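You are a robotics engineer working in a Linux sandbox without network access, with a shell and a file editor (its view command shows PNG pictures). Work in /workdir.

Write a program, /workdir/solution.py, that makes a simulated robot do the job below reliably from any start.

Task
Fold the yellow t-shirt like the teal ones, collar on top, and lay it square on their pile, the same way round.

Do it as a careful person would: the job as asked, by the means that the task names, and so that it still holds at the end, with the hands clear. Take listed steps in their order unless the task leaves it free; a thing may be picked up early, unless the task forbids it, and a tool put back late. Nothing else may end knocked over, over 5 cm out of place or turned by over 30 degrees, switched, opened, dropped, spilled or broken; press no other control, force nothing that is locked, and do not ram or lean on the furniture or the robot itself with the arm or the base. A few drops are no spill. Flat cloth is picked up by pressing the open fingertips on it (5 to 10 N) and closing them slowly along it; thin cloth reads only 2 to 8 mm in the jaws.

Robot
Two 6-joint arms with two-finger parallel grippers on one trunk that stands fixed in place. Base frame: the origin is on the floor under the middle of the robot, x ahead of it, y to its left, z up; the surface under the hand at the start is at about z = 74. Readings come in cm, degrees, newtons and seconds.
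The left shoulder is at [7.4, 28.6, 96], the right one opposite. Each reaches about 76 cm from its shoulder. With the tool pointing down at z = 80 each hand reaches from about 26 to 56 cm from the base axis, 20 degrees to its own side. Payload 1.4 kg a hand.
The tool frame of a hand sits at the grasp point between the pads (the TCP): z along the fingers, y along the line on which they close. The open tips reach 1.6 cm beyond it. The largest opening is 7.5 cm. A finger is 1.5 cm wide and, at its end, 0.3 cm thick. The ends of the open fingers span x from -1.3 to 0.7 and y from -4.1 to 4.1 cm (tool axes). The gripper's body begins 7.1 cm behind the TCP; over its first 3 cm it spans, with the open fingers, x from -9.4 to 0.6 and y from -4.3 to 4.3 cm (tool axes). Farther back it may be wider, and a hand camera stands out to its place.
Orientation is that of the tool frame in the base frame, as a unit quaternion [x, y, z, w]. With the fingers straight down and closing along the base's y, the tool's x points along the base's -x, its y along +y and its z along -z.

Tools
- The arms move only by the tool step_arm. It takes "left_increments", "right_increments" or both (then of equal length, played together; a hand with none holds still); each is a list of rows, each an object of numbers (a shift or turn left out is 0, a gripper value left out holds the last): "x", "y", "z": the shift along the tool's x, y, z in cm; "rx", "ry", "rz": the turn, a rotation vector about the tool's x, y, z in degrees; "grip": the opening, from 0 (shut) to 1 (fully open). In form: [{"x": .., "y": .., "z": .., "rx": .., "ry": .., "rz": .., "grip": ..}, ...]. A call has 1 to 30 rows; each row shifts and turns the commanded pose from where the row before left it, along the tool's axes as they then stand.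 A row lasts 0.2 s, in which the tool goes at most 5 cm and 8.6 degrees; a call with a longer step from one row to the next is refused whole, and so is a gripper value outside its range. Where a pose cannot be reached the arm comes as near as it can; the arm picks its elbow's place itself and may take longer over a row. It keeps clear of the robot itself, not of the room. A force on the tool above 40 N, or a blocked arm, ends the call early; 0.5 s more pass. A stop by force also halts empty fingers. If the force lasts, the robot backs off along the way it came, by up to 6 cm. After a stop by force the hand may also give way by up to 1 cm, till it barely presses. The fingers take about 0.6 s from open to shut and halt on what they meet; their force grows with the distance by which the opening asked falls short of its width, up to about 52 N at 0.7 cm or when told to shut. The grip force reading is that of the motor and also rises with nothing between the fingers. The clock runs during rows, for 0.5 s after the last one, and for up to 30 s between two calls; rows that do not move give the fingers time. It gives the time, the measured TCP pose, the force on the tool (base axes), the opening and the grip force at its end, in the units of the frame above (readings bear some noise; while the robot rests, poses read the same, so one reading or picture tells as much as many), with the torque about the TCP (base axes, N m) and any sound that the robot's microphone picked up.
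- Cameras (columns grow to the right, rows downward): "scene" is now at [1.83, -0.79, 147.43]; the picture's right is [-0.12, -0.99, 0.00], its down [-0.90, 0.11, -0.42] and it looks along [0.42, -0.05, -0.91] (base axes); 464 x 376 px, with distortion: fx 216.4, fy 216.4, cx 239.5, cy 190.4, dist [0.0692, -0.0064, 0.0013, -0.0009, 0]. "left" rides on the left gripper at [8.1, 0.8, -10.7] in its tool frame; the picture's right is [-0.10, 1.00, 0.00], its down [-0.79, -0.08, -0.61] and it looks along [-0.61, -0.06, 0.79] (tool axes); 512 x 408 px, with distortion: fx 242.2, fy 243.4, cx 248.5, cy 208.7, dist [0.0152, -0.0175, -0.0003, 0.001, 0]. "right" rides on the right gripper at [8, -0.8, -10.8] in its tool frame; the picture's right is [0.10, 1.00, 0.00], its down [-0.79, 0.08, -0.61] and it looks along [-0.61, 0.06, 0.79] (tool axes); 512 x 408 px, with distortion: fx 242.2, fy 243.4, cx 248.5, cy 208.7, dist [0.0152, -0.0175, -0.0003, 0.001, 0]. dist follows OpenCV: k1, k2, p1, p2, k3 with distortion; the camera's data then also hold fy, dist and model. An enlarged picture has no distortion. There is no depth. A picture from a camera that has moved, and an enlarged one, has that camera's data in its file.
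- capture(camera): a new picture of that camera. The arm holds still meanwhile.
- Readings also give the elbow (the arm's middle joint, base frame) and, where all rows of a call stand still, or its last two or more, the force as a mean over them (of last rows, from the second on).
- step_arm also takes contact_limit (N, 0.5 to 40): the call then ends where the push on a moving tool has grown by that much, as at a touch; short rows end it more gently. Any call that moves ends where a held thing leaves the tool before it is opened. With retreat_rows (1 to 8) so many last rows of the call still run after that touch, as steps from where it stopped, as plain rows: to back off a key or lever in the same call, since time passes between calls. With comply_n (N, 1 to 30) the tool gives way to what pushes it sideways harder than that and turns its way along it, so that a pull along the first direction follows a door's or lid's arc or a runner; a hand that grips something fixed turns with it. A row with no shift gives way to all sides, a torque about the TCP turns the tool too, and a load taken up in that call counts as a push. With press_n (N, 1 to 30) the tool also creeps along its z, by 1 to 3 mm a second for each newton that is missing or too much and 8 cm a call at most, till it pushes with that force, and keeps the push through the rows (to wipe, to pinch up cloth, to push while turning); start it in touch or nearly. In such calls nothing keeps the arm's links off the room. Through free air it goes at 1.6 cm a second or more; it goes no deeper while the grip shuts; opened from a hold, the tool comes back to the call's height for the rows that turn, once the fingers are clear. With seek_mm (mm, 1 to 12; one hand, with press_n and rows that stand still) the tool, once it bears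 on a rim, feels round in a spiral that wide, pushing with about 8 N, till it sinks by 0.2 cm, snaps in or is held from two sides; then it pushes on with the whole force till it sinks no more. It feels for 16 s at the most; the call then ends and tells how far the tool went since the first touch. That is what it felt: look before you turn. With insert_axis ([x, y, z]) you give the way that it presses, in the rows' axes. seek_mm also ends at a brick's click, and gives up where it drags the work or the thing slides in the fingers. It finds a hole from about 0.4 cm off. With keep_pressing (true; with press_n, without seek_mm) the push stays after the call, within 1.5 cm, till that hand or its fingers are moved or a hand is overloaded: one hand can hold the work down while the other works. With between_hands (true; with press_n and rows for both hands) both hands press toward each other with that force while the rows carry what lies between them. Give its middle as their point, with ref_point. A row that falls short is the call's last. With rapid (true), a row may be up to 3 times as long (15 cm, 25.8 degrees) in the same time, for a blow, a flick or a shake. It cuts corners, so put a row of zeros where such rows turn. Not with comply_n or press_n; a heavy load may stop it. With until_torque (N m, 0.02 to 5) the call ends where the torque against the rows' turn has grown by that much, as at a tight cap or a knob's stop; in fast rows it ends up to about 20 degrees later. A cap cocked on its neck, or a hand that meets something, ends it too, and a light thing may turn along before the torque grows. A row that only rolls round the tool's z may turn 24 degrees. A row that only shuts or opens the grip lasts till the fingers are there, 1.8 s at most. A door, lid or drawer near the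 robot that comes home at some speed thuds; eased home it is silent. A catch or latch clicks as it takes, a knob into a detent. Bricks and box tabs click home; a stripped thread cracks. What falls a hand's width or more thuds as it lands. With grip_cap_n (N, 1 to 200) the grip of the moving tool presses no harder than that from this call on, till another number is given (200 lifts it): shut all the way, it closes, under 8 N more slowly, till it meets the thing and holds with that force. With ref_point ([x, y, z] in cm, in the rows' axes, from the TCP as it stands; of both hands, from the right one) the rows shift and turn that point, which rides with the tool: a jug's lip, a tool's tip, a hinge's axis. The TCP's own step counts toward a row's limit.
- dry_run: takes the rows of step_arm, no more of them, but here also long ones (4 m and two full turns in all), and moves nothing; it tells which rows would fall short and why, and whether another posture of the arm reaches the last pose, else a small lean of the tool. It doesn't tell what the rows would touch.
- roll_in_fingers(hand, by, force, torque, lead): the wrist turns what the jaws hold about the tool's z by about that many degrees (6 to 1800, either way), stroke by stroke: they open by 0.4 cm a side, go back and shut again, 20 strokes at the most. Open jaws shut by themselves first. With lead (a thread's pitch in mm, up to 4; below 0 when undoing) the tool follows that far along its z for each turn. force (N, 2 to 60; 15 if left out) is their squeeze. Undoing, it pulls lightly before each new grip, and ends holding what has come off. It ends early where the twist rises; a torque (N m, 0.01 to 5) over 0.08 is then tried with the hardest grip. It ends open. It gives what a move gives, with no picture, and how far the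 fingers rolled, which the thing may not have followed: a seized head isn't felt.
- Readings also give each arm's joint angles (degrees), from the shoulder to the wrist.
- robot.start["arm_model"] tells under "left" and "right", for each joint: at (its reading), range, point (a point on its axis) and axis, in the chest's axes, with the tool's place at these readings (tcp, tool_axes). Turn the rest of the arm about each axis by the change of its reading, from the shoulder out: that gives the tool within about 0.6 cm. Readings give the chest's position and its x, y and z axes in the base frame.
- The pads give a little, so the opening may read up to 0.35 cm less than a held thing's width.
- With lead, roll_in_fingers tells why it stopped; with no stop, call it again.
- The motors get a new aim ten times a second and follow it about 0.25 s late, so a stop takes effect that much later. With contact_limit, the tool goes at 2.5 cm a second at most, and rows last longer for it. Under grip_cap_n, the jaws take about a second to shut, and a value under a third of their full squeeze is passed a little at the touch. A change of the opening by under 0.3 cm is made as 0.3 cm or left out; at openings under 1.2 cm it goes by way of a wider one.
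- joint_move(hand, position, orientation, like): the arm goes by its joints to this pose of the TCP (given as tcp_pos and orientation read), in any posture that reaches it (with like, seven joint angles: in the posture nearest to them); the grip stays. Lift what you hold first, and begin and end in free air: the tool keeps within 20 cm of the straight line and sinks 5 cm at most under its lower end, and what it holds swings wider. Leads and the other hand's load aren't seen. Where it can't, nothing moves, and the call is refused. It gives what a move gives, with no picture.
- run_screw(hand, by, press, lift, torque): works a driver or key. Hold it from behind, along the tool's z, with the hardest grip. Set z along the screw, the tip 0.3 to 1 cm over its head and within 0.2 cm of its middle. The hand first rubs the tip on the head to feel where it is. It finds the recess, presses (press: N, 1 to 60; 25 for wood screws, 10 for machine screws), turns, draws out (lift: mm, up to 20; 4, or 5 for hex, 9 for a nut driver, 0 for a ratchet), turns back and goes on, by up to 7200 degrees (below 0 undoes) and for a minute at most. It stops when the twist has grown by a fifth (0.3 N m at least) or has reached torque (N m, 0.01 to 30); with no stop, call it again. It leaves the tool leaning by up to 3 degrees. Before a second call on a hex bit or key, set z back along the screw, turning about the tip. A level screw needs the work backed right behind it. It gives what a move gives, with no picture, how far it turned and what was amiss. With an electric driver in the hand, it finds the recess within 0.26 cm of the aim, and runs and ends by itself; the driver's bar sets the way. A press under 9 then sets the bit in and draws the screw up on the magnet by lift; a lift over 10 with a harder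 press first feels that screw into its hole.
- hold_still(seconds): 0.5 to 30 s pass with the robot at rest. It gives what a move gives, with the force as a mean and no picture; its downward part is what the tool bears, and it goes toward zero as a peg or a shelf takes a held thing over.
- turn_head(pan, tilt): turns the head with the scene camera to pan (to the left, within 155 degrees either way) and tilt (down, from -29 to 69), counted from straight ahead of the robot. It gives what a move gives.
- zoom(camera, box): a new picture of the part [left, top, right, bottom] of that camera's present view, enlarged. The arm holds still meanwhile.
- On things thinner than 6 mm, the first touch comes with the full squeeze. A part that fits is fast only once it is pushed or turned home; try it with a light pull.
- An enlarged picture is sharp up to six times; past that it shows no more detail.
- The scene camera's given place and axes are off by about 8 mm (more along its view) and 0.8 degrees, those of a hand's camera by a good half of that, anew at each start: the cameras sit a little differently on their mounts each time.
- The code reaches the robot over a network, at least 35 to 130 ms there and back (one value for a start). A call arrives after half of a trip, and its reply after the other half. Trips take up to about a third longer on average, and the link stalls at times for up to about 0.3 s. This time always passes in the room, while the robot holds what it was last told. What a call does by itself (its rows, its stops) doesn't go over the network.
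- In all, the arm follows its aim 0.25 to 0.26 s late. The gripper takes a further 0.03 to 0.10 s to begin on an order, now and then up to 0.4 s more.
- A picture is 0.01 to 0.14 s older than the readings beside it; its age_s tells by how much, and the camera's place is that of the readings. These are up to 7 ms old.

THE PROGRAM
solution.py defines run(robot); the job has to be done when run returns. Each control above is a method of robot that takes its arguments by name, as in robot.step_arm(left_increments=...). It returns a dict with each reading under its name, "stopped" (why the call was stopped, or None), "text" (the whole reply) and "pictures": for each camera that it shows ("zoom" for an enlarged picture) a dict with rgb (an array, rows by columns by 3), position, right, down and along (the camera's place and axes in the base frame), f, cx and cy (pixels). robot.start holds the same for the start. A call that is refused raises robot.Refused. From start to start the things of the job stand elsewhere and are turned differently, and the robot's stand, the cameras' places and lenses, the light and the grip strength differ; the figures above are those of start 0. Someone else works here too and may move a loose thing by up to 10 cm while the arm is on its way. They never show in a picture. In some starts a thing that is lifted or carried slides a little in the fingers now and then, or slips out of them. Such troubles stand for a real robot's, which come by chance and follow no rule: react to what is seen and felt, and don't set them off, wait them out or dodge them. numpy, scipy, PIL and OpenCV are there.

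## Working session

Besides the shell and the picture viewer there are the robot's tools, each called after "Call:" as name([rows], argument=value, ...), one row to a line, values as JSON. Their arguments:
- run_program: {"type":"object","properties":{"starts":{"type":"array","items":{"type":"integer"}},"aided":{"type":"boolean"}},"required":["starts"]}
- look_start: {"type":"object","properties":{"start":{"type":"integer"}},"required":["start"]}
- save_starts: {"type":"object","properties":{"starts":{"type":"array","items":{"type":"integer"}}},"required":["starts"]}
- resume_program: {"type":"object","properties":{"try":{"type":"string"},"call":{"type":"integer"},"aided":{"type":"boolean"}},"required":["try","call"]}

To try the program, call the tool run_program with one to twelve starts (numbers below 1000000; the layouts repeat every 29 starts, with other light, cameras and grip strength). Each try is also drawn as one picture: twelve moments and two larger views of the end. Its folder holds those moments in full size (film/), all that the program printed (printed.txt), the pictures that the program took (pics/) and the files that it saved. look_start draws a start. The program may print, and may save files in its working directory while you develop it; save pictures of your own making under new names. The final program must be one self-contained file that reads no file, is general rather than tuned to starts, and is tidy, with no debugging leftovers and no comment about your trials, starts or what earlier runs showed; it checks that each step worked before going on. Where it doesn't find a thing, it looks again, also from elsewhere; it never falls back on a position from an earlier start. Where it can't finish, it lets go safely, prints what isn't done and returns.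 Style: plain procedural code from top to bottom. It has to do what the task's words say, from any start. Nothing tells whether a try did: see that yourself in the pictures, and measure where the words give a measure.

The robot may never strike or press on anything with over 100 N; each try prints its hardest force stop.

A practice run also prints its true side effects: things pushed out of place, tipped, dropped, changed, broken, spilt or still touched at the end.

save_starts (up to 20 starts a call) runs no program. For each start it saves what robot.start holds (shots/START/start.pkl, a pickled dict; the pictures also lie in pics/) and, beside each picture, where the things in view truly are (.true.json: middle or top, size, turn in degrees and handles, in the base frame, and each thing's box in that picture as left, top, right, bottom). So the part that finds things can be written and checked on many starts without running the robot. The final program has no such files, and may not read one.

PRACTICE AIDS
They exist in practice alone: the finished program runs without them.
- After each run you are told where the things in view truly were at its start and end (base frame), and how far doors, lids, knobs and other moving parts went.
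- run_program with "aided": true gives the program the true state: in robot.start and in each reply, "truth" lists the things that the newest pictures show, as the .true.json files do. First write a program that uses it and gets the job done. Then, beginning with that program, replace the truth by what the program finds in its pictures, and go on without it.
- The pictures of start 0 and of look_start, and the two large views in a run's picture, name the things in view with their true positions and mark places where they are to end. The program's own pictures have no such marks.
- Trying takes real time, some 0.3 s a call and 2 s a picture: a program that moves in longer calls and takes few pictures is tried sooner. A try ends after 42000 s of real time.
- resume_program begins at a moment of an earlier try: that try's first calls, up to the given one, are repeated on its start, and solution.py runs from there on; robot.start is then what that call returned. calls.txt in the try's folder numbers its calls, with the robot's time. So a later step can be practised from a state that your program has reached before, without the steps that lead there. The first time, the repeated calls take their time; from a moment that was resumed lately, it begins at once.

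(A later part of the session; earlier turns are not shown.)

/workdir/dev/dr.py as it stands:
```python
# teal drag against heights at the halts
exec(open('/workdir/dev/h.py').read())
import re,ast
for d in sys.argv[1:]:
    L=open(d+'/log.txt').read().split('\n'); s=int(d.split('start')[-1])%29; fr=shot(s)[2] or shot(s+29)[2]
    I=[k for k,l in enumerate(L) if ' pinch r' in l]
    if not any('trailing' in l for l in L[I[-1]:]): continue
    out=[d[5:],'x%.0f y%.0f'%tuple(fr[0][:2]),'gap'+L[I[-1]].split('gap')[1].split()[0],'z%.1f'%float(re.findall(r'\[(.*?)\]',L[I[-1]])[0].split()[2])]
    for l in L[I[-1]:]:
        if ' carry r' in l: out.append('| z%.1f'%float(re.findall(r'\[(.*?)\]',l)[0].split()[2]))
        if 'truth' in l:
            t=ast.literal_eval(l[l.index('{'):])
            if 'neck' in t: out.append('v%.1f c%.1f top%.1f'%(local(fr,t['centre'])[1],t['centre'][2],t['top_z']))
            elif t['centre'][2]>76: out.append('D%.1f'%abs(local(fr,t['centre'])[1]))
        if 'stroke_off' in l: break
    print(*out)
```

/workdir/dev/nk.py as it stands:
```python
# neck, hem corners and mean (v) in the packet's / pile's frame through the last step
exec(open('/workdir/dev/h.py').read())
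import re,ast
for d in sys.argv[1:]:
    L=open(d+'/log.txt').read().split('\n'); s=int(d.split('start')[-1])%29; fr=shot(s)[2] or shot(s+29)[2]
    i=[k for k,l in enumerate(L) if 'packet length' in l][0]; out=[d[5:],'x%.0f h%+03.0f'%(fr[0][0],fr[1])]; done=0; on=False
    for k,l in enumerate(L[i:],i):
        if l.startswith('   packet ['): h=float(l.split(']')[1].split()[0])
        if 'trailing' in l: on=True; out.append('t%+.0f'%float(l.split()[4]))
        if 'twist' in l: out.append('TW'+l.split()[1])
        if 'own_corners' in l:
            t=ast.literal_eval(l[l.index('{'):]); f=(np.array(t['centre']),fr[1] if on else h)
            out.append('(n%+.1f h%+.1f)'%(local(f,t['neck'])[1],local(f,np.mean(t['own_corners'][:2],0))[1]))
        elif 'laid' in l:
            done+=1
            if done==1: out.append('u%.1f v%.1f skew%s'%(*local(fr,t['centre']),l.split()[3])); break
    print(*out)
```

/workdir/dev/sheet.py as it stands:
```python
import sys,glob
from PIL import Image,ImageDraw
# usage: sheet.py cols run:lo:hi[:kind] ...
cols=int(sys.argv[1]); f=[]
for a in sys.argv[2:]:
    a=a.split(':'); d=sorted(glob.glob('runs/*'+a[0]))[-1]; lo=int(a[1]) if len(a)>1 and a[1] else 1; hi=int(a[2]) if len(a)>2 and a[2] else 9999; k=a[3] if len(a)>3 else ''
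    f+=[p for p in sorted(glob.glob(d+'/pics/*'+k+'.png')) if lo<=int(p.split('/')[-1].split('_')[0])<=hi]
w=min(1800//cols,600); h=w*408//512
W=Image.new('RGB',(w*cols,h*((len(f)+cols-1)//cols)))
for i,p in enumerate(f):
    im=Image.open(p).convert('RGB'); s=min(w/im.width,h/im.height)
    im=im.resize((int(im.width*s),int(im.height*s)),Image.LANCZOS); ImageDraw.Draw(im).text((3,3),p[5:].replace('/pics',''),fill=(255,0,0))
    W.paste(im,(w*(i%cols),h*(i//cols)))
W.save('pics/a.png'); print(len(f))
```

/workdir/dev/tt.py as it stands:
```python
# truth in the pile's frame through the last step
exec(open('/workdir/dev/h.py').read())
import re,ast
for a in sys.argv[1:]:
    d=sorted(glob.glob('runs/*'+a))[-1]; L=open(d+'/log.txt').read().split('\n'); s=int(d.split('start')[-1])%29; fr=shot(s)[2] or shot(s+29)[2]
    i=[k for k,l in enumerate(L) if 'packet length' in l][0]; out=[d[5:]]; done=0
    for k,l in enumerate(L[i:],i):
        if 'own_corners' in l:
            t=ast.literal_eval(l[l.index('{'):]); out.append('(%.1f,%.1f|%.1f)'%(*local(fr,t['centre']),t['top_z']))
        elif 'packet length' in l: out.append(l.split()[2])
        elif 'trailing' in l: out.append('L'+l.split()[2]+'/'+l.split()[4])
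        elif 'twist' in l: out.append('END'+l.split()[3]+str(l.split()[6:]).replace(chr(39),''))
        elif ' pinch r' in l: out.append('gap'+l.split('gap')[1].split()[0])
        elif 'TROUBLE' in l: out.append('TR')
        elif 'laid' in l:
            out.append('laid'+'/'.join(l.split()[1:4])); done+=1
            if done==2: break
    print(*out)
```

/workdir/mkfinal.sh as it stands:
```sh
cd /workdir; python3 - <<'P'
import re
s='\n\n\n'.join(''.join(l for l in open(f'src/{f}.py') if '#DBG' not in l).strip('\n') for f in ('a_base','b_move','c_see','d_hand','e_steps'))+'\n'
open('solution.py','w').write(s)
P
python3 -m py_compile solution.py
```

Call:
run_program(starts=[261,274,271,287,275,283,284,267,237,289,235,262], aided=true)

```text
start 261: the program ran to its end; ended at 173 s after 175 calls; force stops 0; side effects: none; picture: runs/052_start261/film.png
truly, at the start (base frame, cm): yellow t-shirt middle [38.7, -2.0, 74.2], its own corners (two of the hem, then the upper outer ends) [[19.0, -18.1, 74.2], [17.4, 11.9, 74.2], [47.5, 21.5, 74.3], [50.0, -24.4, 74.3]], the middle of its top edge [56.7, -1.0, 74.2], 100% lying open; folded teal t-shirt middle [31.7, -46.2, 77.0], turned -122.0 degrees; folded teal t-shirt middle [30.9, -45.1, 75.0], turned -125.0 degrees
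truly, at the end (base frame, cm): yellow t-shirt middle [31.6, -45.4, 79.4], its own corners (two of the hem, then the upper outer ends) [[39.8, -44.1, 78.5], [32.1, -56.2, 79.2], [34.2, -47.2, 78.6], [34.5, -39.8, 79.4]], the middle of its top edge [41.1, -49.3, 78.3], 29% lying open; folded teal t-shirt middle [30.8, -47.5, 77.0], turned -124.0 degrees; folded teal t-shirt middle [30.8, -45.2, 75.0], turned -125.0 degrees
While folding the left side: INJECTED drop

start 274: the program ran to its end; ended at 81 s after 100 calls; force stops 0; side effects: none; picture: runs/052_start274/film.png
truly, at the start (base frame, cm): yellow t-shirt middle [39.5, -7.4, 74.2], its own corners (two of the hem, then the upper outer ends) [[17.9, -20.8, 74.2], [20.2, 9.2, 74.2], [51.3, 14.8, 74.3], [47.8, -31.1, 74.3]], the middle of its top edge [57.4, -8.7, 74.2], 100% lying open; folded teal t-shirt middle [38.1, -48.0, 77.0], turned -60.0 degrees; folded teal t-shirt middle [37.2, -47.9, 75.0], turned -63.0 degrees
truly, at the end (base frame, cm): yellow t-shirt middle [44.0, -2.0, 74.7], its own corners (two of the hem, then the upper outer ends) [[27.8, -11.4, 75.6], [24.0, 6.4, 74.7], [51.7, -5.8, 75.7], [50.1, -9.3, 76.7]], the middle of its top edge [61.6, -2.2, 74.2], 61% lying open; folded teal t-shirt middle [38.1, -48.0, 77.0], turned -60.0 degrees; folded teal t-shirt middle [37.2, -47.9, 75.0], turned -63.0 degrees
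While folding the right side: INJECTED drop
While folding the right side: the shirt does not lie flat
While folding the right side: the shirt does not lie flat
While folding the right side: the shirt does not lie flat
While folding the right side: the shirt does not lie flat
Not done: folding the right side, folding it in half, laying it on the pile

start 271: the program ran to its end; ended at 142 s after 144 calls; force stops 0; side effects: none; picture: runs/052_start271/film.png
truly, at the start (base frame, cm): yellow t-shirt middle [42.3, -2.4, 74.2], its own corners (two of the hem, then the upper outer ends) [[20.9, -16.3, 74.2], [22.7, 13.8, 74.2], [53.7, 20.0, 74.3], [51.0, -26.0, 74.3]], the middle of its top edge [60.3, -3.5, 74.2], 100% lying open; folded teal t-shirt middle [26.2, -49.6, 77.0], turned -89.0 degrees; folded teal t-shirt middle [25.7, -49.1, 75.0], turned -92.0 degrees
truly, at the end (base frame, cm): yellow t-shirt middle [25.8, -49.8, 79.3], its own corners (two of the hem, then the upper outer ends) [[33.8, -45.5, 78.7], [31.6, -57.1, 78.7], [28.7, -46.3, 79.6], [30.3, -50.1, 78.9]], the middle of its top edge [35.5, -51.5, 78.2], 29% lying open; folded teal t-shirt middle [26.2, -49.6, 77.0], turned -89.0 degrees; folded teal t-shirt middle [25.7, -49.1, 75.0], turned -92.0 degrees

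start 287: the program ran to its end; ended at 151 s after 158 calls; force stops 0; side effects: none; picture: runs/052_start287/film.png
truly, at the start (base frame, cm): yellow t-shirt middle [40.6, 8.9, 74.2], its own corners (two of the hem, then the upper outer ends) [[23.8, -10.2, 74.2], [17.3, 19.2, 74.2], [45.5, 33.5, 74.3], [55.4, -11.4, 74.3]], the middle of its top edge [58.2, 12.8, 74.2], 100% lying open; folded teal t-shirt middle [26.3, -28.8, 77.0], turned -87.0 degrees; folded teal t-shirt middle [25.7, -28.4, 75.0], turned -90.0 degrees
truly, at the end (base frame, cm): yellow t-shirt middle [26.0, -29.1, 79.4], its own corners (two of the hem, then the upper outer ends) [[33.1, -22.8, 78.6], [34.1, -36.1, 78.7], [27.8, -26.7, 79.1], [25.5, -21.1, 79.1]], the middle of its top edge [35.6, -28.2, 78.2], 30% lying open; folded teal t-shirt middle [26.3, -28.8, 77.0], turned -87.0 degrees; folded teal t-shirt middle [25.7, -28.4, 75.0], turned -90.0 degrees

start 275: the program ran to its end; ended at 162 s after 159 calls; force stops 0; side effects: none; picture: runs/052_start275/film.png
truly, at the start (base frame, cm): yellow t-shirt middle [40.2, -8.7, 74.2], its own corners (two of the hem, then the upper outer ends) [[17.4, -20.1, 74.2], [22.5, 9.6, 74.2], [54.0, 12.3, 74.3], [46.3, -33.1, 74.3]], the middle of its top edge [57.9, -11.7, 74.2], 100% lying open; folded teal t-shirt middle [28.5, -54.8, 77.0], turned -85.0 degrees; folded teal t-shirt middle [27.9, -54.3, 75.0], turned -88.0 degrees
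truly, at the end (base frame, cm): yellow t-shirt middle [27.5, -54.6, 79.3], its own corners (two of the hem, then the upper outer ends) [[35.3, -48.8, 79.2], [33.9, -60.4, 78.5], [31.1, -50.8, 79.3], [31.0, -55.5, 78.7]], the middle of its top edge [37.2, -55.0, 78.2], 29% lying open; folded teal t-shirt middle [28.5, -54.9, 77.0], turned -85.0 degrees; folded teal t-shirt middle [27.9, -54.3, 75.0], turned -88.0 degrees

start 283: the program ran to its end; ended at 157 s after 158 calls; force stops 0; side effects: none; picture: runs/052_start283/film.png
truly, at the start (base frame, cm): yellow t-shirt middle [39.4, 7.5, 74.2], its own corners (two of the hem, then the upper outer ends) [[16.7, -4.0, 74.2], [21.7, 25.7, 74.2], [53.2, 28.5, 74.3], [45.5, -16.9, 74.3]], the middle of its top edge [57.1, 4.5, 74.2], 100% lying open; folded teal t-shirt middle [27.2, -39.6, 77.0], turned -95.0 degrees; folded teal t-shirt middle [26.5, -39.1, 75.0], turned -98.0 degrees
truly, at the end (base frame, cm): yellow t-shirt middle [27.1, -39.3, 79.4], its own corners (two of the hem, then the upper outer ends) [[35.0, -35.6, 78.7], [32.2, -47.2, 78.6], [31.5, -37.1, 80.0], [28.5, -35.6, 79.6]], the middle of its top edge [36.6, -40.3, 78.3], 29% lying open; folded teal t-shirt middle [27.2, -39.6, 77.0], turned -95.0 degrees; folded teal t-shirt middle [26.5, -39.1, 75.0], turned -98.0 degrees

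start 284: the program ran to its end; ended at 158 s after 158 calls; force stops 0; side effects: none; picture: runs/052_start284/film.png
truly, at the start (base frame, cm): yellow t-shirt middle [40.9, 0.1, 74.2], its own corners (two of the hem, then the upper outer ends) [[18.0, -11.1, 74.2], [23.4, 18.6, 74.2], [54.9, 21.0, 74.3], [46.7, -24.4, 74.3]], the middle of its top edge [58.6, -3.1, 74.2], 100% lying open; folded teal t-shirt middle [27.0, -42.8, 77.0], turned -93.0 degrees; folded teal t-shirt middle [26.4, -42.3, 75.0], turned -96.0 degrees
truly, at the end (base frame, cm): yellow t-shirt middle [27.2, -42.7, 79.2], its own corners (two of the hem, then the upper outer ends) [[35.3, -38.2, 78.6], [32.8, -50.2, 78.6], [30.6, -38.7, 79.8], [32.1, -44.4, 79.0]], the middle of its top edge [36.9, -43.9, 78.1], 29% lying open; folded teal t-shirt middle [27.0, -44.2, 77.0], turned -95.0 degrees; folded teal t-shirt middle [26.4, -42.3, 75.0], turned -96.0 degrees

start 267: the program ran to its end; ended at 154 s after 158 calls; force stops 0; side effects: none; picture: runs/052_start267/film.png
truly, at the start (base frame, cm): yellow t-shirt middle [50.0, -5.0, 74.2], its own corners (two of the hem, then the upper outer ends) [[27.2, -16.3, 74.2], [32.3, 13.3, 74.2], [63.9, 16.0, 74.3], [56.0, -29.4, 74.3]], the middle of its top edge [67.7, -8.1, 74.2], 100% lying open; folded teal t-shirt middle [44.4, -46.3, 77.0], turned -61.0 degrees; folded teal t-shirt middle [43.5, -46.2, 75.0], turned -63.0 degrees
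truly, at the end (base frame, cm): yellow t-shirt middle [44.6, -46.1, 79.2], its own corners (two of the hem, then the upper outer ends) [[51.6, -38.0, 79.2], [53.5, -50.7, 78.5], [47.3, -41.1, 79.3], [47.9, -46.6, 78.6]], the middle of its top edge [52.8, -41.6, 78.9], 29% lying open; folded teal t-shirt middle [44.4, -46.3, 77.0], turned -61.0 degrees; folded teal t-shirt middle [43.5, -46.2, 75.0], turned -63.0 degrees

start 237: the program ran to its end; ended at 154 s after 161 calls; force stops 0; side effects: none; picture: runs/052_start237/film.png
truly, at the start (base frame, cm): yellow t-shirt middle [41.9, -0.3, 74.2], its own corners (two of the hem, then the upper outer ends) [[18.2, -9.7, 74.2], [25.8, 19.4, 74.2], [57.5, 19.4, 74.3], [45.8, -25.2, 74.3]], the middle of its top edge [59.3, -4.9, 74.2], 100% lying open; folded teal t-shirt middle [31.3, -44.4, 77.0], turned -92.0 degrees; folded teal t-shirt middle [30.7, -44.0, 75.0], turned -95.0 degrees
truly, at the end (base frame, cm): yellow t-shirt middle [30.1, -44.3, 79.4], its own corners (two of the hem, then the upper outer ends) [[37.8, -40.1, 78.7], [35.7, -51.2, 78.7], [32.7, -43.1, 79.3], [31.8, -39.1, 79.8]], the middle of its top edge [39.9, -45.3, 78.2], 30% lying open; folded teal t-shirt middle [31.3, -44.4, 77.0], turned -92.0 degrees; folded teal t-shirt middle [30.7, -44.0, 75.0], turned -95.0 degrees

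start 289: the program ran to its end; ended at 155 s after 158 calls; force stops 0; side effects: none; picture: runs/052_start289/film.png
truly, at the start (base frame, cm): yellow t-shirt middle [40.1, 0.4, 74.2], its own corners (two of the hem, then the upper outer ends) [[17.6, -11.5, 74.2], [22.0, 18.3, 74.2], [53.4, 21.7, 74.3], [46.7, -23.8, 74.3]], the middle of its top edge [57.9, -2.2, 74.2], 100% lying open; folded teal t-shirt middle [30.4, -46.1, 77.0], turned -116.0 degrees; folded teal t-shirt middle [29.6, -45.5, 75.0], turned -119.0 degrees
truly, at the end (base frame, cm): yellow t-shirt middle [29.4, -45.8, 79.3], its own corners (two of the hem, then the upper outer ends) [[39.3, -45.6, 78.7], [30.9, -54.1, 78.6], [35.2, -45.3, 79.4], [31.0, -49.1, 78.5]], the middle of its top edge [37.9, -50.3, 78.2], 29% lying open; folded teal t-shirt middle [30.4, -46.1, 77.0], turned -116.0 degrees; folded teal t-shirt middle [29.6, -45.5, 75.0], turned -119.0 degrees

start 235: the program ran to its end; ended at 151 s after 159 calls; force stops 0; side effects: none; picture: runs/052_start235/film.png
truly, at the start (base frame, cm): yellow t-shirt middle [41.1, 6.2, 74.2], its own corners (two of the hem, then the upper outer ends) [[19.5, -7.3, 74.2], [21.8, 22.8, 74.2], [52.9, 28.5, 74.3], [49.5, -17.5, 74.3]], the middle of its top edge [59.0, 4.9, 74.2], 100% lying open; folded teal t-shirt middle [33.9, -37.9, 77.0], turned -111.0 degrees; folded teal t-shirt middle [33.1, -37.3, 75.0], turned -114.0 degrees
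truly, at the end (base frame, cm): yellow t-shirt middle [33.2, -37.1, 79.4], its own corners (two of the hem, then the upper outer ends) [[42.3, -34.7, 78.7], [37.2, -44.7, 78.5], [37.4, -35.1, 79.5], [35.6, -38.7, 79.1]], the middle of its top edge [41.4, -42.3, 78.2], 29% lying open; folded teal t-shirt middle [33.9, -37.9, 77.0], turned -111.0 degrees; folded teal t-shirt middle [33.1, -37.3, 75.0], turned -114.0 degrees

start 262: the program ran to its end; ended at 164 s after 179 calls; force stops 0; side effects: none; picture: runs/052_start262/film.png
truly, at the start (base frame, cm): yellow t-shirt middle [50.5, 0.8, 74.2], its own corners (two of the hem, then the upper outer ends) [[27.2, -9.6, 74.2], [33.7, 19.9, 74.2], [65.3, 21.1, 74.3], [55.4, -23.9, 74.3]], the middle of its top edge [68.1, -3.1, 74.2], 100% lying open; folded teal t-shirt middle [42.3, -39.5, 77.0], turned -100.0 degrees; folded teal t-shirt middle [41.6, -39.0, 75.0], turned -102.0 degrees
truly, at the end (base frame, cm): yellow t-shirt middle [40.7, -38.7, 79.3], its own corners (two of the hem, then the upper outer ends) [[50.4, -35.2, 79.0], [45.3, -46.3, 78.7], [45.6, -36.6, 79.6], [43.4, -40.5, 78.5]], the middle of its top edge [50.1, -40.7, 78.3], 29% lying open; folded teal t-shirt middle [42.3, -39.5, 77.0], turned -100.0 degrees; folded teal t-shirt middle [41.6, -39.0, 75.0], turned -102.0 degrees
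While folding it in half: stopped in row 1 (left hand): the arm was blocked (arm near the other arm); the commanded pose is now the measured one
```

```bash
cd /workdir && sh mkfinal.sh; R=$(ls runs | grep ^052 | grep -v 274); python3 dev/tt.py $R; python3 dev/dr.py $(for r in $R; do echo runs/$r; done); python3 dev/nk.py $(for r in $R; do echo runs/$r; done); grep -B22 -A32 "TROUBLE" runs/052_start262/log.txt | grep -v size | cut -c1-220; python3 dev/hv.py $R
```

```text
052_start235 19.3 (-8.6,39.2|78.3) (-1.5,25.6|77.6) gap0.65 L23.2/3.3 (-1.3,15.7|85.2) L15.3/-2.3 (-1.0,8.6|89.0) L12.1/0.6 (-0.6,4.5|89.9) END-6.7[-0.1, -0.2, 0.1] (-0.9,0.7|83.4) (-1.0,0.6|82.5) laid0.3/0.0/-2.5 (-0.9,0.5|81.7) laid0.2/0.0/-2.9
052_start237 19.9 (6.3,45.1|77.8) (-1.7,25.6|77.6) gap0.89 L23.6/0.8 (-1.1,15.9|86.1) L14.9/0.3 (-0.5,8.0|89.8) L11.2/3.3 (-0.7,3.6|90.8) END-6.5[0.3, -0.2, -0.6] (-1.2,0.4|84.0) (-1.2,0.1|82.3) laid0.4/-0.0/-2.8 (-1.2,0.1|82.0) laid0.4/-0.0/-3.0
052_start261 19.0 (-16.0,42.7|77.6) (-2.2,26.8|77.5) gap0.56 L24.7/6.0 (-1.3,17.4|83.5) L15.8/-5.5 (-0.7,9.1|87.6) L11.3/-3.1 (-0.3,4.3|88.9) END-8.0[1.4, 1.8, 1.0] (-0.4,0.7|82.0) (-0.5,0.6|81.6) laid1.2/-0.7/1.5 (-0.5,0.6|81.6) laid-1.8/-0.5/1.0
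052_start262 19.6 (-9.0,38.6|77.8) (-2.8,26.3|77.8) gap0.84 L24.5/0.2 (-1.7,17.1|85.4) L14.8/-0.6 (-1.4,8.4|89.8) L12.0/2.6 (-1.4,4.6|90.9) END-7.8[1.2, 0.5, 0.9] (-1.7,0.7|84.0) (-1.7,0.5|82.4) laid-0.3/-0.1/-3.1 (-1.7,0.5|82.0) laid-0.3/-0.1/-2.3
052_start267 18.6 (19.8,43.9|78.1) (-0.9,25.8|78.1) gap0.82 L23.8/0.5 (-0.7,16.4|84.5) L15.9/3.9 (-0.0,8.6|88.1) L12.4/8.2 (0.2,4.3|89.3) END-7.8[0.5, 0.9, 1.2] (0.2,0.2|81.9) (0.3,0.1|81.9) laid0.9/-0.3/-6.7 (0.3,0.1|81.7) laid0.9/-0.1/-5.3
052_start271 19.5 (14.5,50.2|77.5) (-0.3,25.4|77.4) gap0.6 L23.5/5.0 (-0.4,15.9|85.7) L15.8/-4.0 (-0.2,8.7|89.0) L11.8/1.7 (0.1,4.1|90.6) END-6.7[0.2, 0.5, 0.2] (-0.5,0.1|83.8) (-0.4,-0.2|82.2) laid-0.8/-0.4/-7.2 (-0.4,-0.2|81.6) laid-1.0/-0.4/-8.0
052_start275 19.5 (17.4,54.6|77.5) (-0.5,26.3|77.4) gap0.68 L23.6/-4.2 (0.4,15.9|85.2) L15.5/1.4 (-0.1,8.5|88.9) L12.5/7.7 (-0.7,4.3|89.8) END-7.0[0.3, 0.3, 0.9] (-1.0,0.4|82.4) (-1.0,0.4|81.9) laid-1.5/-0.1/-0.9 (-1.0,0.3|81.5) laid-1.7/-0.1/0.0
052_start283 19.9 (9.6,40.9|78.2) (-0.2,25.9|77.9) gap0.68 L23.7/1.9 (-0.1,16.2|83.4) L15.8/0.4 (0.2,8.8|87.3) L11.7/-1.0 (0.0,4.2|88.4) END-7.0[0.4, 0.8, 0.4] (-0.2,0.3|81.9) (-0.1,0.3|81.9) laid-0.9/-0.3/-5.1 (-0.1,0.3|81.9) laid-0.8/-0.3/-5.2
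052_start284 19.8 (10.6,43.9|77.6) (0.3,25.3|77.3) gap0.81 L23.1/-1.6 (-0.0,15.6|83.8) L15.7/2.8 (-0.0,8.4|87.1) L11.2/1.6 (0.2,3.3|88.2) END-6.1[-0.2, -0.0, -0.8] (0.2,0.1|81.5) (0.2,0.1|81.4) laid-1.3/-0.4/-5.0 (0.2,0.1|81.2) laid-1.3/-0.4/-4.9
052_start287 19.2 (14.7,27.6|78.4) (-0.5,25.6|78.0) gap0.73 L24.3/3.5 (-1.6,16.9|84.6) L15.5/4.4 (-0.9,8.8|88.8) L12.1/5.2 (-0.7,4.5|89.9) END-7.5[1.0, 1.0, 1.2] (-0.4,0.6|82.9) (-0.3,-0.3|82.3) laid-0.4/-0.9/-1.6 (-0.3,-0.3|82.1) laid-0.5/-0.9/-1.3
052_start289 19.6 (-12.3,46.1|77.6) (-0.8,24.9|77.6) gap0.86 L22.9/1.8 (-0.9,15.3|85.2) L15.4/-1.0 (-0.5,8.3|88.7) L11.7/2.4 (-0.7,3.8|89.6) END-6.1[-0.4, -0.5, -0.6] (-1.0,-0.0|83.2) (-1.0,-0.2|82.0) laid0.2/-0.2/-1.8 (-1.0,-0.2|81.6) laid0.3/-0.2/-1.7
052_start235 x34 y-38 gap0.65 z74.4 | z82.4 v15.7 c78.1 top85.2 D0.0 | z86.1 v8.6 c80.6 top89.0 D0.0 | z87.1 v4.5 c82.6 top89.9 D0.0 | z80.5 v0.7 c79.6 top83.4 D0.0
052_start237 x31 y-44 gap0.89 z74.2 | z82.4 v15.9 c78.7 top86.1 D0.0 | z86.3 v8.0 c81.3 top89.8 D0.0 | z87.4 v3.6 c83.2 top90.8 D0.0 | z80.4 v0.4 c79.7 top84.0 D0.0
052_start261 x32 y-46 gap0.56 z74.7 | z82.4 v17.4 c77.2 top83.5 D0.0 | z86.6 v9.1 c79.7 top87.6 D0.0 | z87.9 v4.3 c81.7 top88.9 D1.6 | z80.4 v0.7 c79.5 top82.0 D1.6
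052_start262 x42 y-40 gap0.84 z75.1 | z82.5 v17.1 c77.9 top85.4 D0.0 | z86.7 v8.4 c80.9 top89.8 D0.0 | z87.7 v4.6 c82.8 top90.9 D0.0 | z80.4 v0.7 c79.5 top84.0 D0.0
052_start267 x44 y-46 gap0.82 z75.1 | z83.0 v16.4 c77.7 top84.5 D0.0 | z86.6 v8.6 c80.1 top88.1 D0.0 | z87.9 v4.3 c82.1 top89.3 D0.0 | z80.4 v0.2 c79.3 top81.9 D0.0
052_start271 x26 y-50 gap0.6 z74.9 | z82.8 v15.9 c78.0 top85.7 D0.0 | z86.1 v8.7 c80.3 top89.0 D0.0 | z87.4 v4.1 c82.6 top90.6 D0.0 | z80.5 v0.1 c79.5 top83.8 D0.0
052_start275 x28 y-55 gap0.68 z74.4 | z82.5 v15.9 c77.8 top85.2 D0.0 | z86.4 v8.5 c80.3 top88.9 D0.0 | z87.5 v4.3 c82.0 top89.8 D0.1 | z80.4 v0.4 c79.4 top82.4 D0.1
052_start283 x27 y-40 gap0.68 z74.6 | z82.5 v16.2 c77.3 top83.4 D0.0 | z86.4 v8.8 c79.8 top87.3 D0.0 | z87.5 v4.2 c82.1 top88.4 D0.0 | z80.5 v0.3 c79.5 top81.9 D0.0
052_start284 x27 y-43 gap0.81 z74.8 | z82.6 v15.6 c77.4 top83.8 D0.0 | z86.1 v8.4 c79.7 top87.1 D0.0 | z87.2 v3.3 c81.5 top88.2 D1.4 | z80.3 v0.1 c79.3 top81.5 D1.4
052_start287 x26 y-29 gap0.73 z74.8 | z82.4 v16.9 c77.6 top84.6 D0.0 | z86.6 v8.8 c80.3 top88.8 D0.0 | z87.7 v4.5 c82.3 top89.9 D0.0 | z80.5 v0.6 c79.6 top82.9 D0.0
052_start289 x30 y-46 gap0.86 z74.6 | z82.5 v15.3 c77.8 top85.2 D0.0 | z86.2 v8.3 c80.4 top88.7 D0.0 | z87.3 v3.8 c82.3 top89.6 D0.0 | z80.3 v-0.0 c79.4 top83.2 D0.0
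052_start235 x34 h-21 (n-0.6 h-0.1) (n-0.4 h-0.0) t+3 (n-1.2 h+0.1) t-2 (n-2.2 h-0.8) t+1 (n-2.4 h-0.2) TW0.8 (n-2.3 h-0.3) (n-2.0 h-0.2) u-1.0 v0.6 skew-2.5
052_start237 x31 h-02 (n+1.2 h-1.1) (n+1.2 h-1.1) t+1 (n-0.7 h-0.6) t+0 (n-1.5 h-1.0) t+3 (n-1.1 h-0.7) TW-1.4 (n-1.1 h-1.2) (n-0.7 h-1.1) u-1.2 v0.1 skew-2.8
052_start261 x32 h-32 (n+2.6 h-1.1) (n+2.6 h-1.2) t+6 (n+1.8 h-0.4) t-6 (n-0.6 h-1.9) t-3 (n+0.1 h-1.7) TW4.1 (n+1.6 h-1.4) (n+1.7 h-1.7) u-0.5 v0.6 skew1.5
052_start262 x42 h-10 (n+0.5 h-0.7) (n+0.7 h-0.7) t+0 (n-0.6 h-0.6) t-1 (n-0.8 h-0.9) t+3 (n-0.5 h-0.4) TW1.0 (n-0.6 h-0.8) (n-0.3 h-0.8) u-1.7 v0.5 skew-3.1
052_start267 x44 h+29 (n+0.3 h-1.7) (n+0.4 h-1.6) t+0 (n-0.3 h-1.2) t+4 (n-0.3 h-1.7) t+8 (n+0.0 h-1.8) TW-9.4 (n-0.4 h-2.4) (n-0.1 h-2.3) u0.3 v0.1 skew-6.7
052_start271 x26 h+01 (n-0.2 h-1.6) (n-0.2 h-1.5) t+5 (n-0.7 h-0.8) t-4 (n-2.2 h-1.8) t+2 (n-1.9 h-1.4) TW-1.0 (n-2.3 h-1.6) (n-1.9 h-1.6) u-0.4 v-0.2 skew-7.2
052_start275 x28 h+05 (n-0.0 h-1.1) (n-0.1 h-1.1) t-4 (n-2.2 h-1.7) t+1 (n-2.2 h-1.3) t+8 (n-1.6 h-0.4) TW-0.4 (n-1.5 h-0.7) (n-1.3 h-0.7) u-1.0 v0.4 skew-0.9
052_start283 x27 h-05 (n+0.6 h-1.3) (n+0.9 h-1.1) t+2 (n-0.5 h-0.9) t+0 (n-1.1 h-1.8) t-1 (n-0.8 h-1.6) TW1.4 (n-0.3 h-1.5) (n-0.2 h-1.5) u-0.1 v0.3 skew-5.1
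052_start284 x27 h-03 (n+0.3 h-1.2) (n+0.4 h-1.2) t-2 (n-1.4 h-1.1) t+3 (n-1.2 h-0.9) t+2 (n-1.6 h-1.1) TW1.0 (n-0.8 h-1.1) (n-0.7 h-1.1) u0.2 v0.1 skew-5.0
052_start287 x26 h+03 (n+0.7 h-0.7) (n+1.1 h-0.5) t+4 (n-0.1 h-0.3) t+4 (n-0.7 h-1.2) t+5 (n-0.7 h-0.9) TW-10.8 (n+0.5 h-0.6) (n+0.4 h-0.7) u-0.3 v-0.3 skew-1.6
052_start289 x30 h-26 (n+1.2 h-0.9) (n+1.4 h-0.8) t+2 (n+0.1 h-0.7) t-1 (n-0.3 h-1.2) t+2 (n-0.3 h-0.9) TW-0.4 (n-0.5 h-1.2) (n-0.3 h-1.1) u-1.0 v-0.2 skew-1.8
   widths [array([-9. ,  8.5]), array([-8.9,  8.6]), array([-9. ,  8.7]), array([-9. ,  9.1])]
== step 3 at 50.1
   strip [25.2  0.6 74. ] 5.4 seen 1.00 excess 0.0
   truth {'centre': [45.0, 0.8, 74.7], 'top_z': 77.9, 'own_corners': [[25.3, -7.5, 74.7], [24.9, 5.1, 74.6], [55.8, -2.0, 75.2], [55.0, 4.0, 76.5]], 'neck': [62.6, 2.3, 74.2]}
  895  54.2 press_on l [35.86  5.31 78.87] err [-0.11 -0.08  0.17] 0.4deg F [-0.8, -0.4, -0.2] gap 1.53 0.0 
  895  54.2 press_on r [53.03 -3.9  78.65] err [-0.03  0.02 -0.05] 0.3deg F [-3.3, -1.7, -0.4] gap 1.51 0.0 
   locate left [ 0.55  2.81 -0.04  0.85  1.81  1.76] share 1.00 109 [0.34 0.52 0.3 ]
   locate right [-0.46 -0.67 -0.11 -2.22  2.37 -4.52] share 0.97 218 [ 0.23 -0.5   0.22]
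  919  55.9 press_on l [36.05  4.62 74.94] err [0.   0.03 0.18] 0.3deg F [0.3, -0.3, 4.2] gap 1.51 0.1 
  919  55.9 press_on r [52.88 -1.86 75.09] err [-0.18  0.02  0.33] 0.4deg F [1.1, -0.3, 2.9] gap 1.51 0.1 
  958  57.0 press_on l [36.04  4.61 74.89] err [-0.01  0.02  0.13] 0.3deg F [-0.3, 1.3, 5.6] gap 1.51 0.1 
  958  57.0 press_on r [52.85 -1.85 75.  ] err [-0.21  0.03  0.24] 0.4deg F [3.4, 0.6, 7.1] gap 1.51 0.1 
 1110  60.9 slide l [49.34  6.28 74.93] err [-0.14  0.19  0.18] 0.9deg F [-2.5, 2.9, 2.1] gap 1.53 0.1 
 1110  60.9 slide r [38.6  -5.41 74.36] err [-0.05 -0.44 -0.38] 0.9deg F [3.2, 0.7, 6.1] gap 1.5 0.0 
 1139  61.6 slide l [49.32  6.35 75.05] err [-0.15 -0.76 -4.27] 1.0deg F [-0.1, -0.2, 0.4] gap 1.53 0.0 stopped in row 1 (left hand): the arm was blocked (arm near the other arm); the commanded pose is now the measured o
 1139  61.6 slide r [38.55 -5.56 74.48] err [-0.11  0.45 -3.93] 1.3deg F [0.3, 1.1, 2.2] gap 1.51 0.1 stopped in row 1 (left hand): the arm was blocked (arm near the other arm); the commanded pose is now the measured one
     > stops so far: 1
     > stopped in row 1 (left hand): the arm was blocked (arm near the other arm); the commanded pose is now the measured one
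TROUBLE folding it in half stopped in row 1 (left hand): the arm was blocked (arm near the other arm); the commanded pose is now the measured one
 1218  63.9 let_go l [49.39  6.34 75.73] err [ 0.06 -0.01 -0.12] 0.0deg F [1.0, -0.8, -0.6] gap 3.52 0.0 
 1218  63.9 let_go r [38.57 -5.61 75.05] err [ 0.   -0.07 -0.23] 0.2deg F [1.5, 1.3, -0.6] gap 3.51 0.0 
     > stops so far: 1
 1252  67.5 park l [33.11 32.98 90.88] err [ 0.11 -0.02 -0.12] 0.4deg F [0.5, 0.7, -0.5] gap 3.52 0.0 
 1252  67.5 park r [ 33.07 -28.95  90.76] err [ 0.07  0.05 -0.24] 0.5deg F [1.2, 0.5, 0.6] gap 3.51 0.0 
     > stops so far: 1
== step 3 at 67.5
   strip [43.8 23.4 74. ] -85.1 seen 0.87 excess 0.4
   truth {'centre': [44.7, 0.2, 74.7], 'top_z': 77.8, 'own_corners': [[36.9, 19.8, 74.9], [49.1, 19.1, 74.6], [41.8, -10.3, 75.1], [46.8, -8.3, 76.9]], 'neck': [46.1, -17.1, 74.2]}
 1263  71.1 press_on l [38.65  8.14 78.72] err [ 0.01 -0.03  0.02] 0.2deg F [-0.2, -0.3, 1.1] gap 1.53 0.1 
 1263  71.1 press_on r [52.46 -2.07 78.79] err [0.18 0.25 0.09] 0.8deg F [-4.4, -2.6, 0.6] gap 1.51 0.0 
     > stops so far: 1
   locate left [ 0.74  2.73 -0.32  0.99  1.66  1.54] share 0.99 212 [0.38 0.59 0.34]
   locate right [-0.71 -0.6   0.35 -2.9   2.62 -3.15] share 1.00 120 [ 0.19 -0.49  0.19]
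 1290  72.8 press_on l [38.38  8.18 74.84] err [-0.06 -0.07  0.08] 0.3deg F [-0.8, 0.6, 3.6] gap 1.53 0.3 
 1290  72.8 press_on r [52.36 -2.35 75.02] err [-0.18  0.04  0.27] 0.3deg F [3.1, 2.5, 5.9] gap 1.51 0.2 
     > stops so far: 1
 1332  74.0 press_on l [38.43  8.27 74.75] err [-0.01  0.03 -0.01] 0.2deg F [-1.3, -0.6, 7.1] gap 1.53 0.6 
 1332  74.0 press_on r [52.33 -2.31 75.03] err [-0.21  0.08  0.27] 0.3deg F [-1.3, -1.9, 3.2] gap 1.51 0.1 
     > stops so far: 1
 1480  78.0 slide l [52.78  4.13 74.97] err [-0.21  0.53  0.46] 1.4deg F [-3.5, 1.2, 2.4] gap 1.51 0.1 
 1480  78.0 slide r [39.17 -3.88 74.37] err [ 0.09 -0.05 -0.64] 0.6deg F [2.4, 0.5, 5.5] gap 1.5 0.0 
     > stops so far: 1
 1514  79.1 slide l [52.87  4.58 79.09] err [-0.13 -0.13 -0.32] 0.6deg F [-2.6, -1.0, -2.8] gap 1.53 0.1 
 1514  79.1 slide r [39.27 -4.46 78.48] err [0.19 0.41 0.01] 0.9deg F [2.2, 1.4, -0.2] gap 1.51 0.1 
     > stops so far: 1
 1530  82.4 park l [33.13 33.08 91.09] err [0.13 0.08 0.09] 0.6deg F [2.0, 0.4, 0.5] gap 1.53 0.1 
 1530  82.4 park r [ 32.97 -28.99  91.23] err [-0.03  0.01  0.23] 0.8deg F [0.7, -0.1, 0.1] gap 1.51 0.0 
     > stops so far: 1
== step 3 at 82.4
```

View /workdir/pics/a.png

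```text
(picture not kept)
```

```bash
cd /workdir && grep -v " err " runs/052_start274/log.txt | grep -v "size" | cut -c1-200 | tail -32 | head -24; python3 dev/sheet.py 5 052_start274:55:100:zoom 052_start261:20:82:zoom
```

```text
== step 1 at 36.5
   after seen 1.00 excess 0.2
   truth {'centre': [44.8, -2.9, 74.4], 'top_z': 76.4, 'own_corners': [[24.7, -15.9, 74.2], [24.3, 7.0, 74.7], [53.4, -4.8, 75.9], [55.1, -23.2, 74.2]], 'neck': [62.7, -0.1, 74.2]}
   widths [array([-15.3,   9.4]), array([-15.2,   9.1]), array([-14.9,   9. ]), array([-17.5,   8.6])]
== step 2 at 36.5
   after seen 0.51 excess 11.6
   truth {'centre': [44.8, -2.9, 74.4], 'top_z': 76.4, 'own_corners': [[24.7, -15.9, 74.2], [24.3, 7.0, 74.7], [53.4, -4.8, 75.9], [55.1, -23.2, 74.2]], 'neck': [62.7, -0.1, 74.2]}
   before [25.5 -0.1 74. ] 0.0 seen 1.00 excess 0.2
   locate right [ 0.89 -0.09  0.74  0.13 -1.82 -1.6 ] share 1.00 169 [0.3  0.09 0.23]
TROUBLE folding the right side INJECTED drop
== step 2 at 51.9
   after seen 0.72 excess 4.0
   truth {'centre': [44.6, -1.9, 74.6], 'top_z': 76.9, 'own_corners': [[24.5, -11.3, 75.9], [24.3, 7.0, 74.7], [53.1, -5.2, 75.7], [51.8, -8.9, 76.7]], 'neck': [62.7, -0.8, 74.2]}
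   before [25.8  2.2 74. ] 0.9 seen 0.64 excess 0.2
   locate right [ 0.83 -0.09  0.11  1.52 -0.36 -1.7 ] share 1.00 119 [0.35 0.09 0.26]
   truth {'centre': [44.1, -2.0, 74.8], 'top_z': 79.0, 'own_corners': [[27.4, -11.1, 75.6], [24.0, 6.3, 74.7], [51.7, -5.8, 75.7], [50.2, -9.4, 76.7]], 'neck': [61.6, -2.2, 74.2]}
== step 2 at 66.6
   after seen 0.68 excess 3.4
   truth {'centre': [44.0, -2.0, 74.7], 'top_z': 78.4, 'own_corners': [[27.8, -11.4, 75.6], [24.0, 6.4, 74.7], [51.7, -5.8, 75.7], [50.1, -9.3, 76.7]], 'neck': [61.6, -2.2, 74.2]}
TROUBLE folding the right side the shirt does not lie flat
== step 2 at 69.6
   after seen 0.67 excess 3.4
   truth {'centre': [44.0, -2.0, 74.7], 'top_z': 78.4, 'own_corners': [[27.8, -11.4, 75.6], [24.0, 6.4, 74.7], [51.7, -5.8, 75.7], [50.1, -9.3, 76.7]], 'neck': [61.6, -2.2, 74.2]}
TROUBLE folding the right side the shirt does not lie flat
14
```

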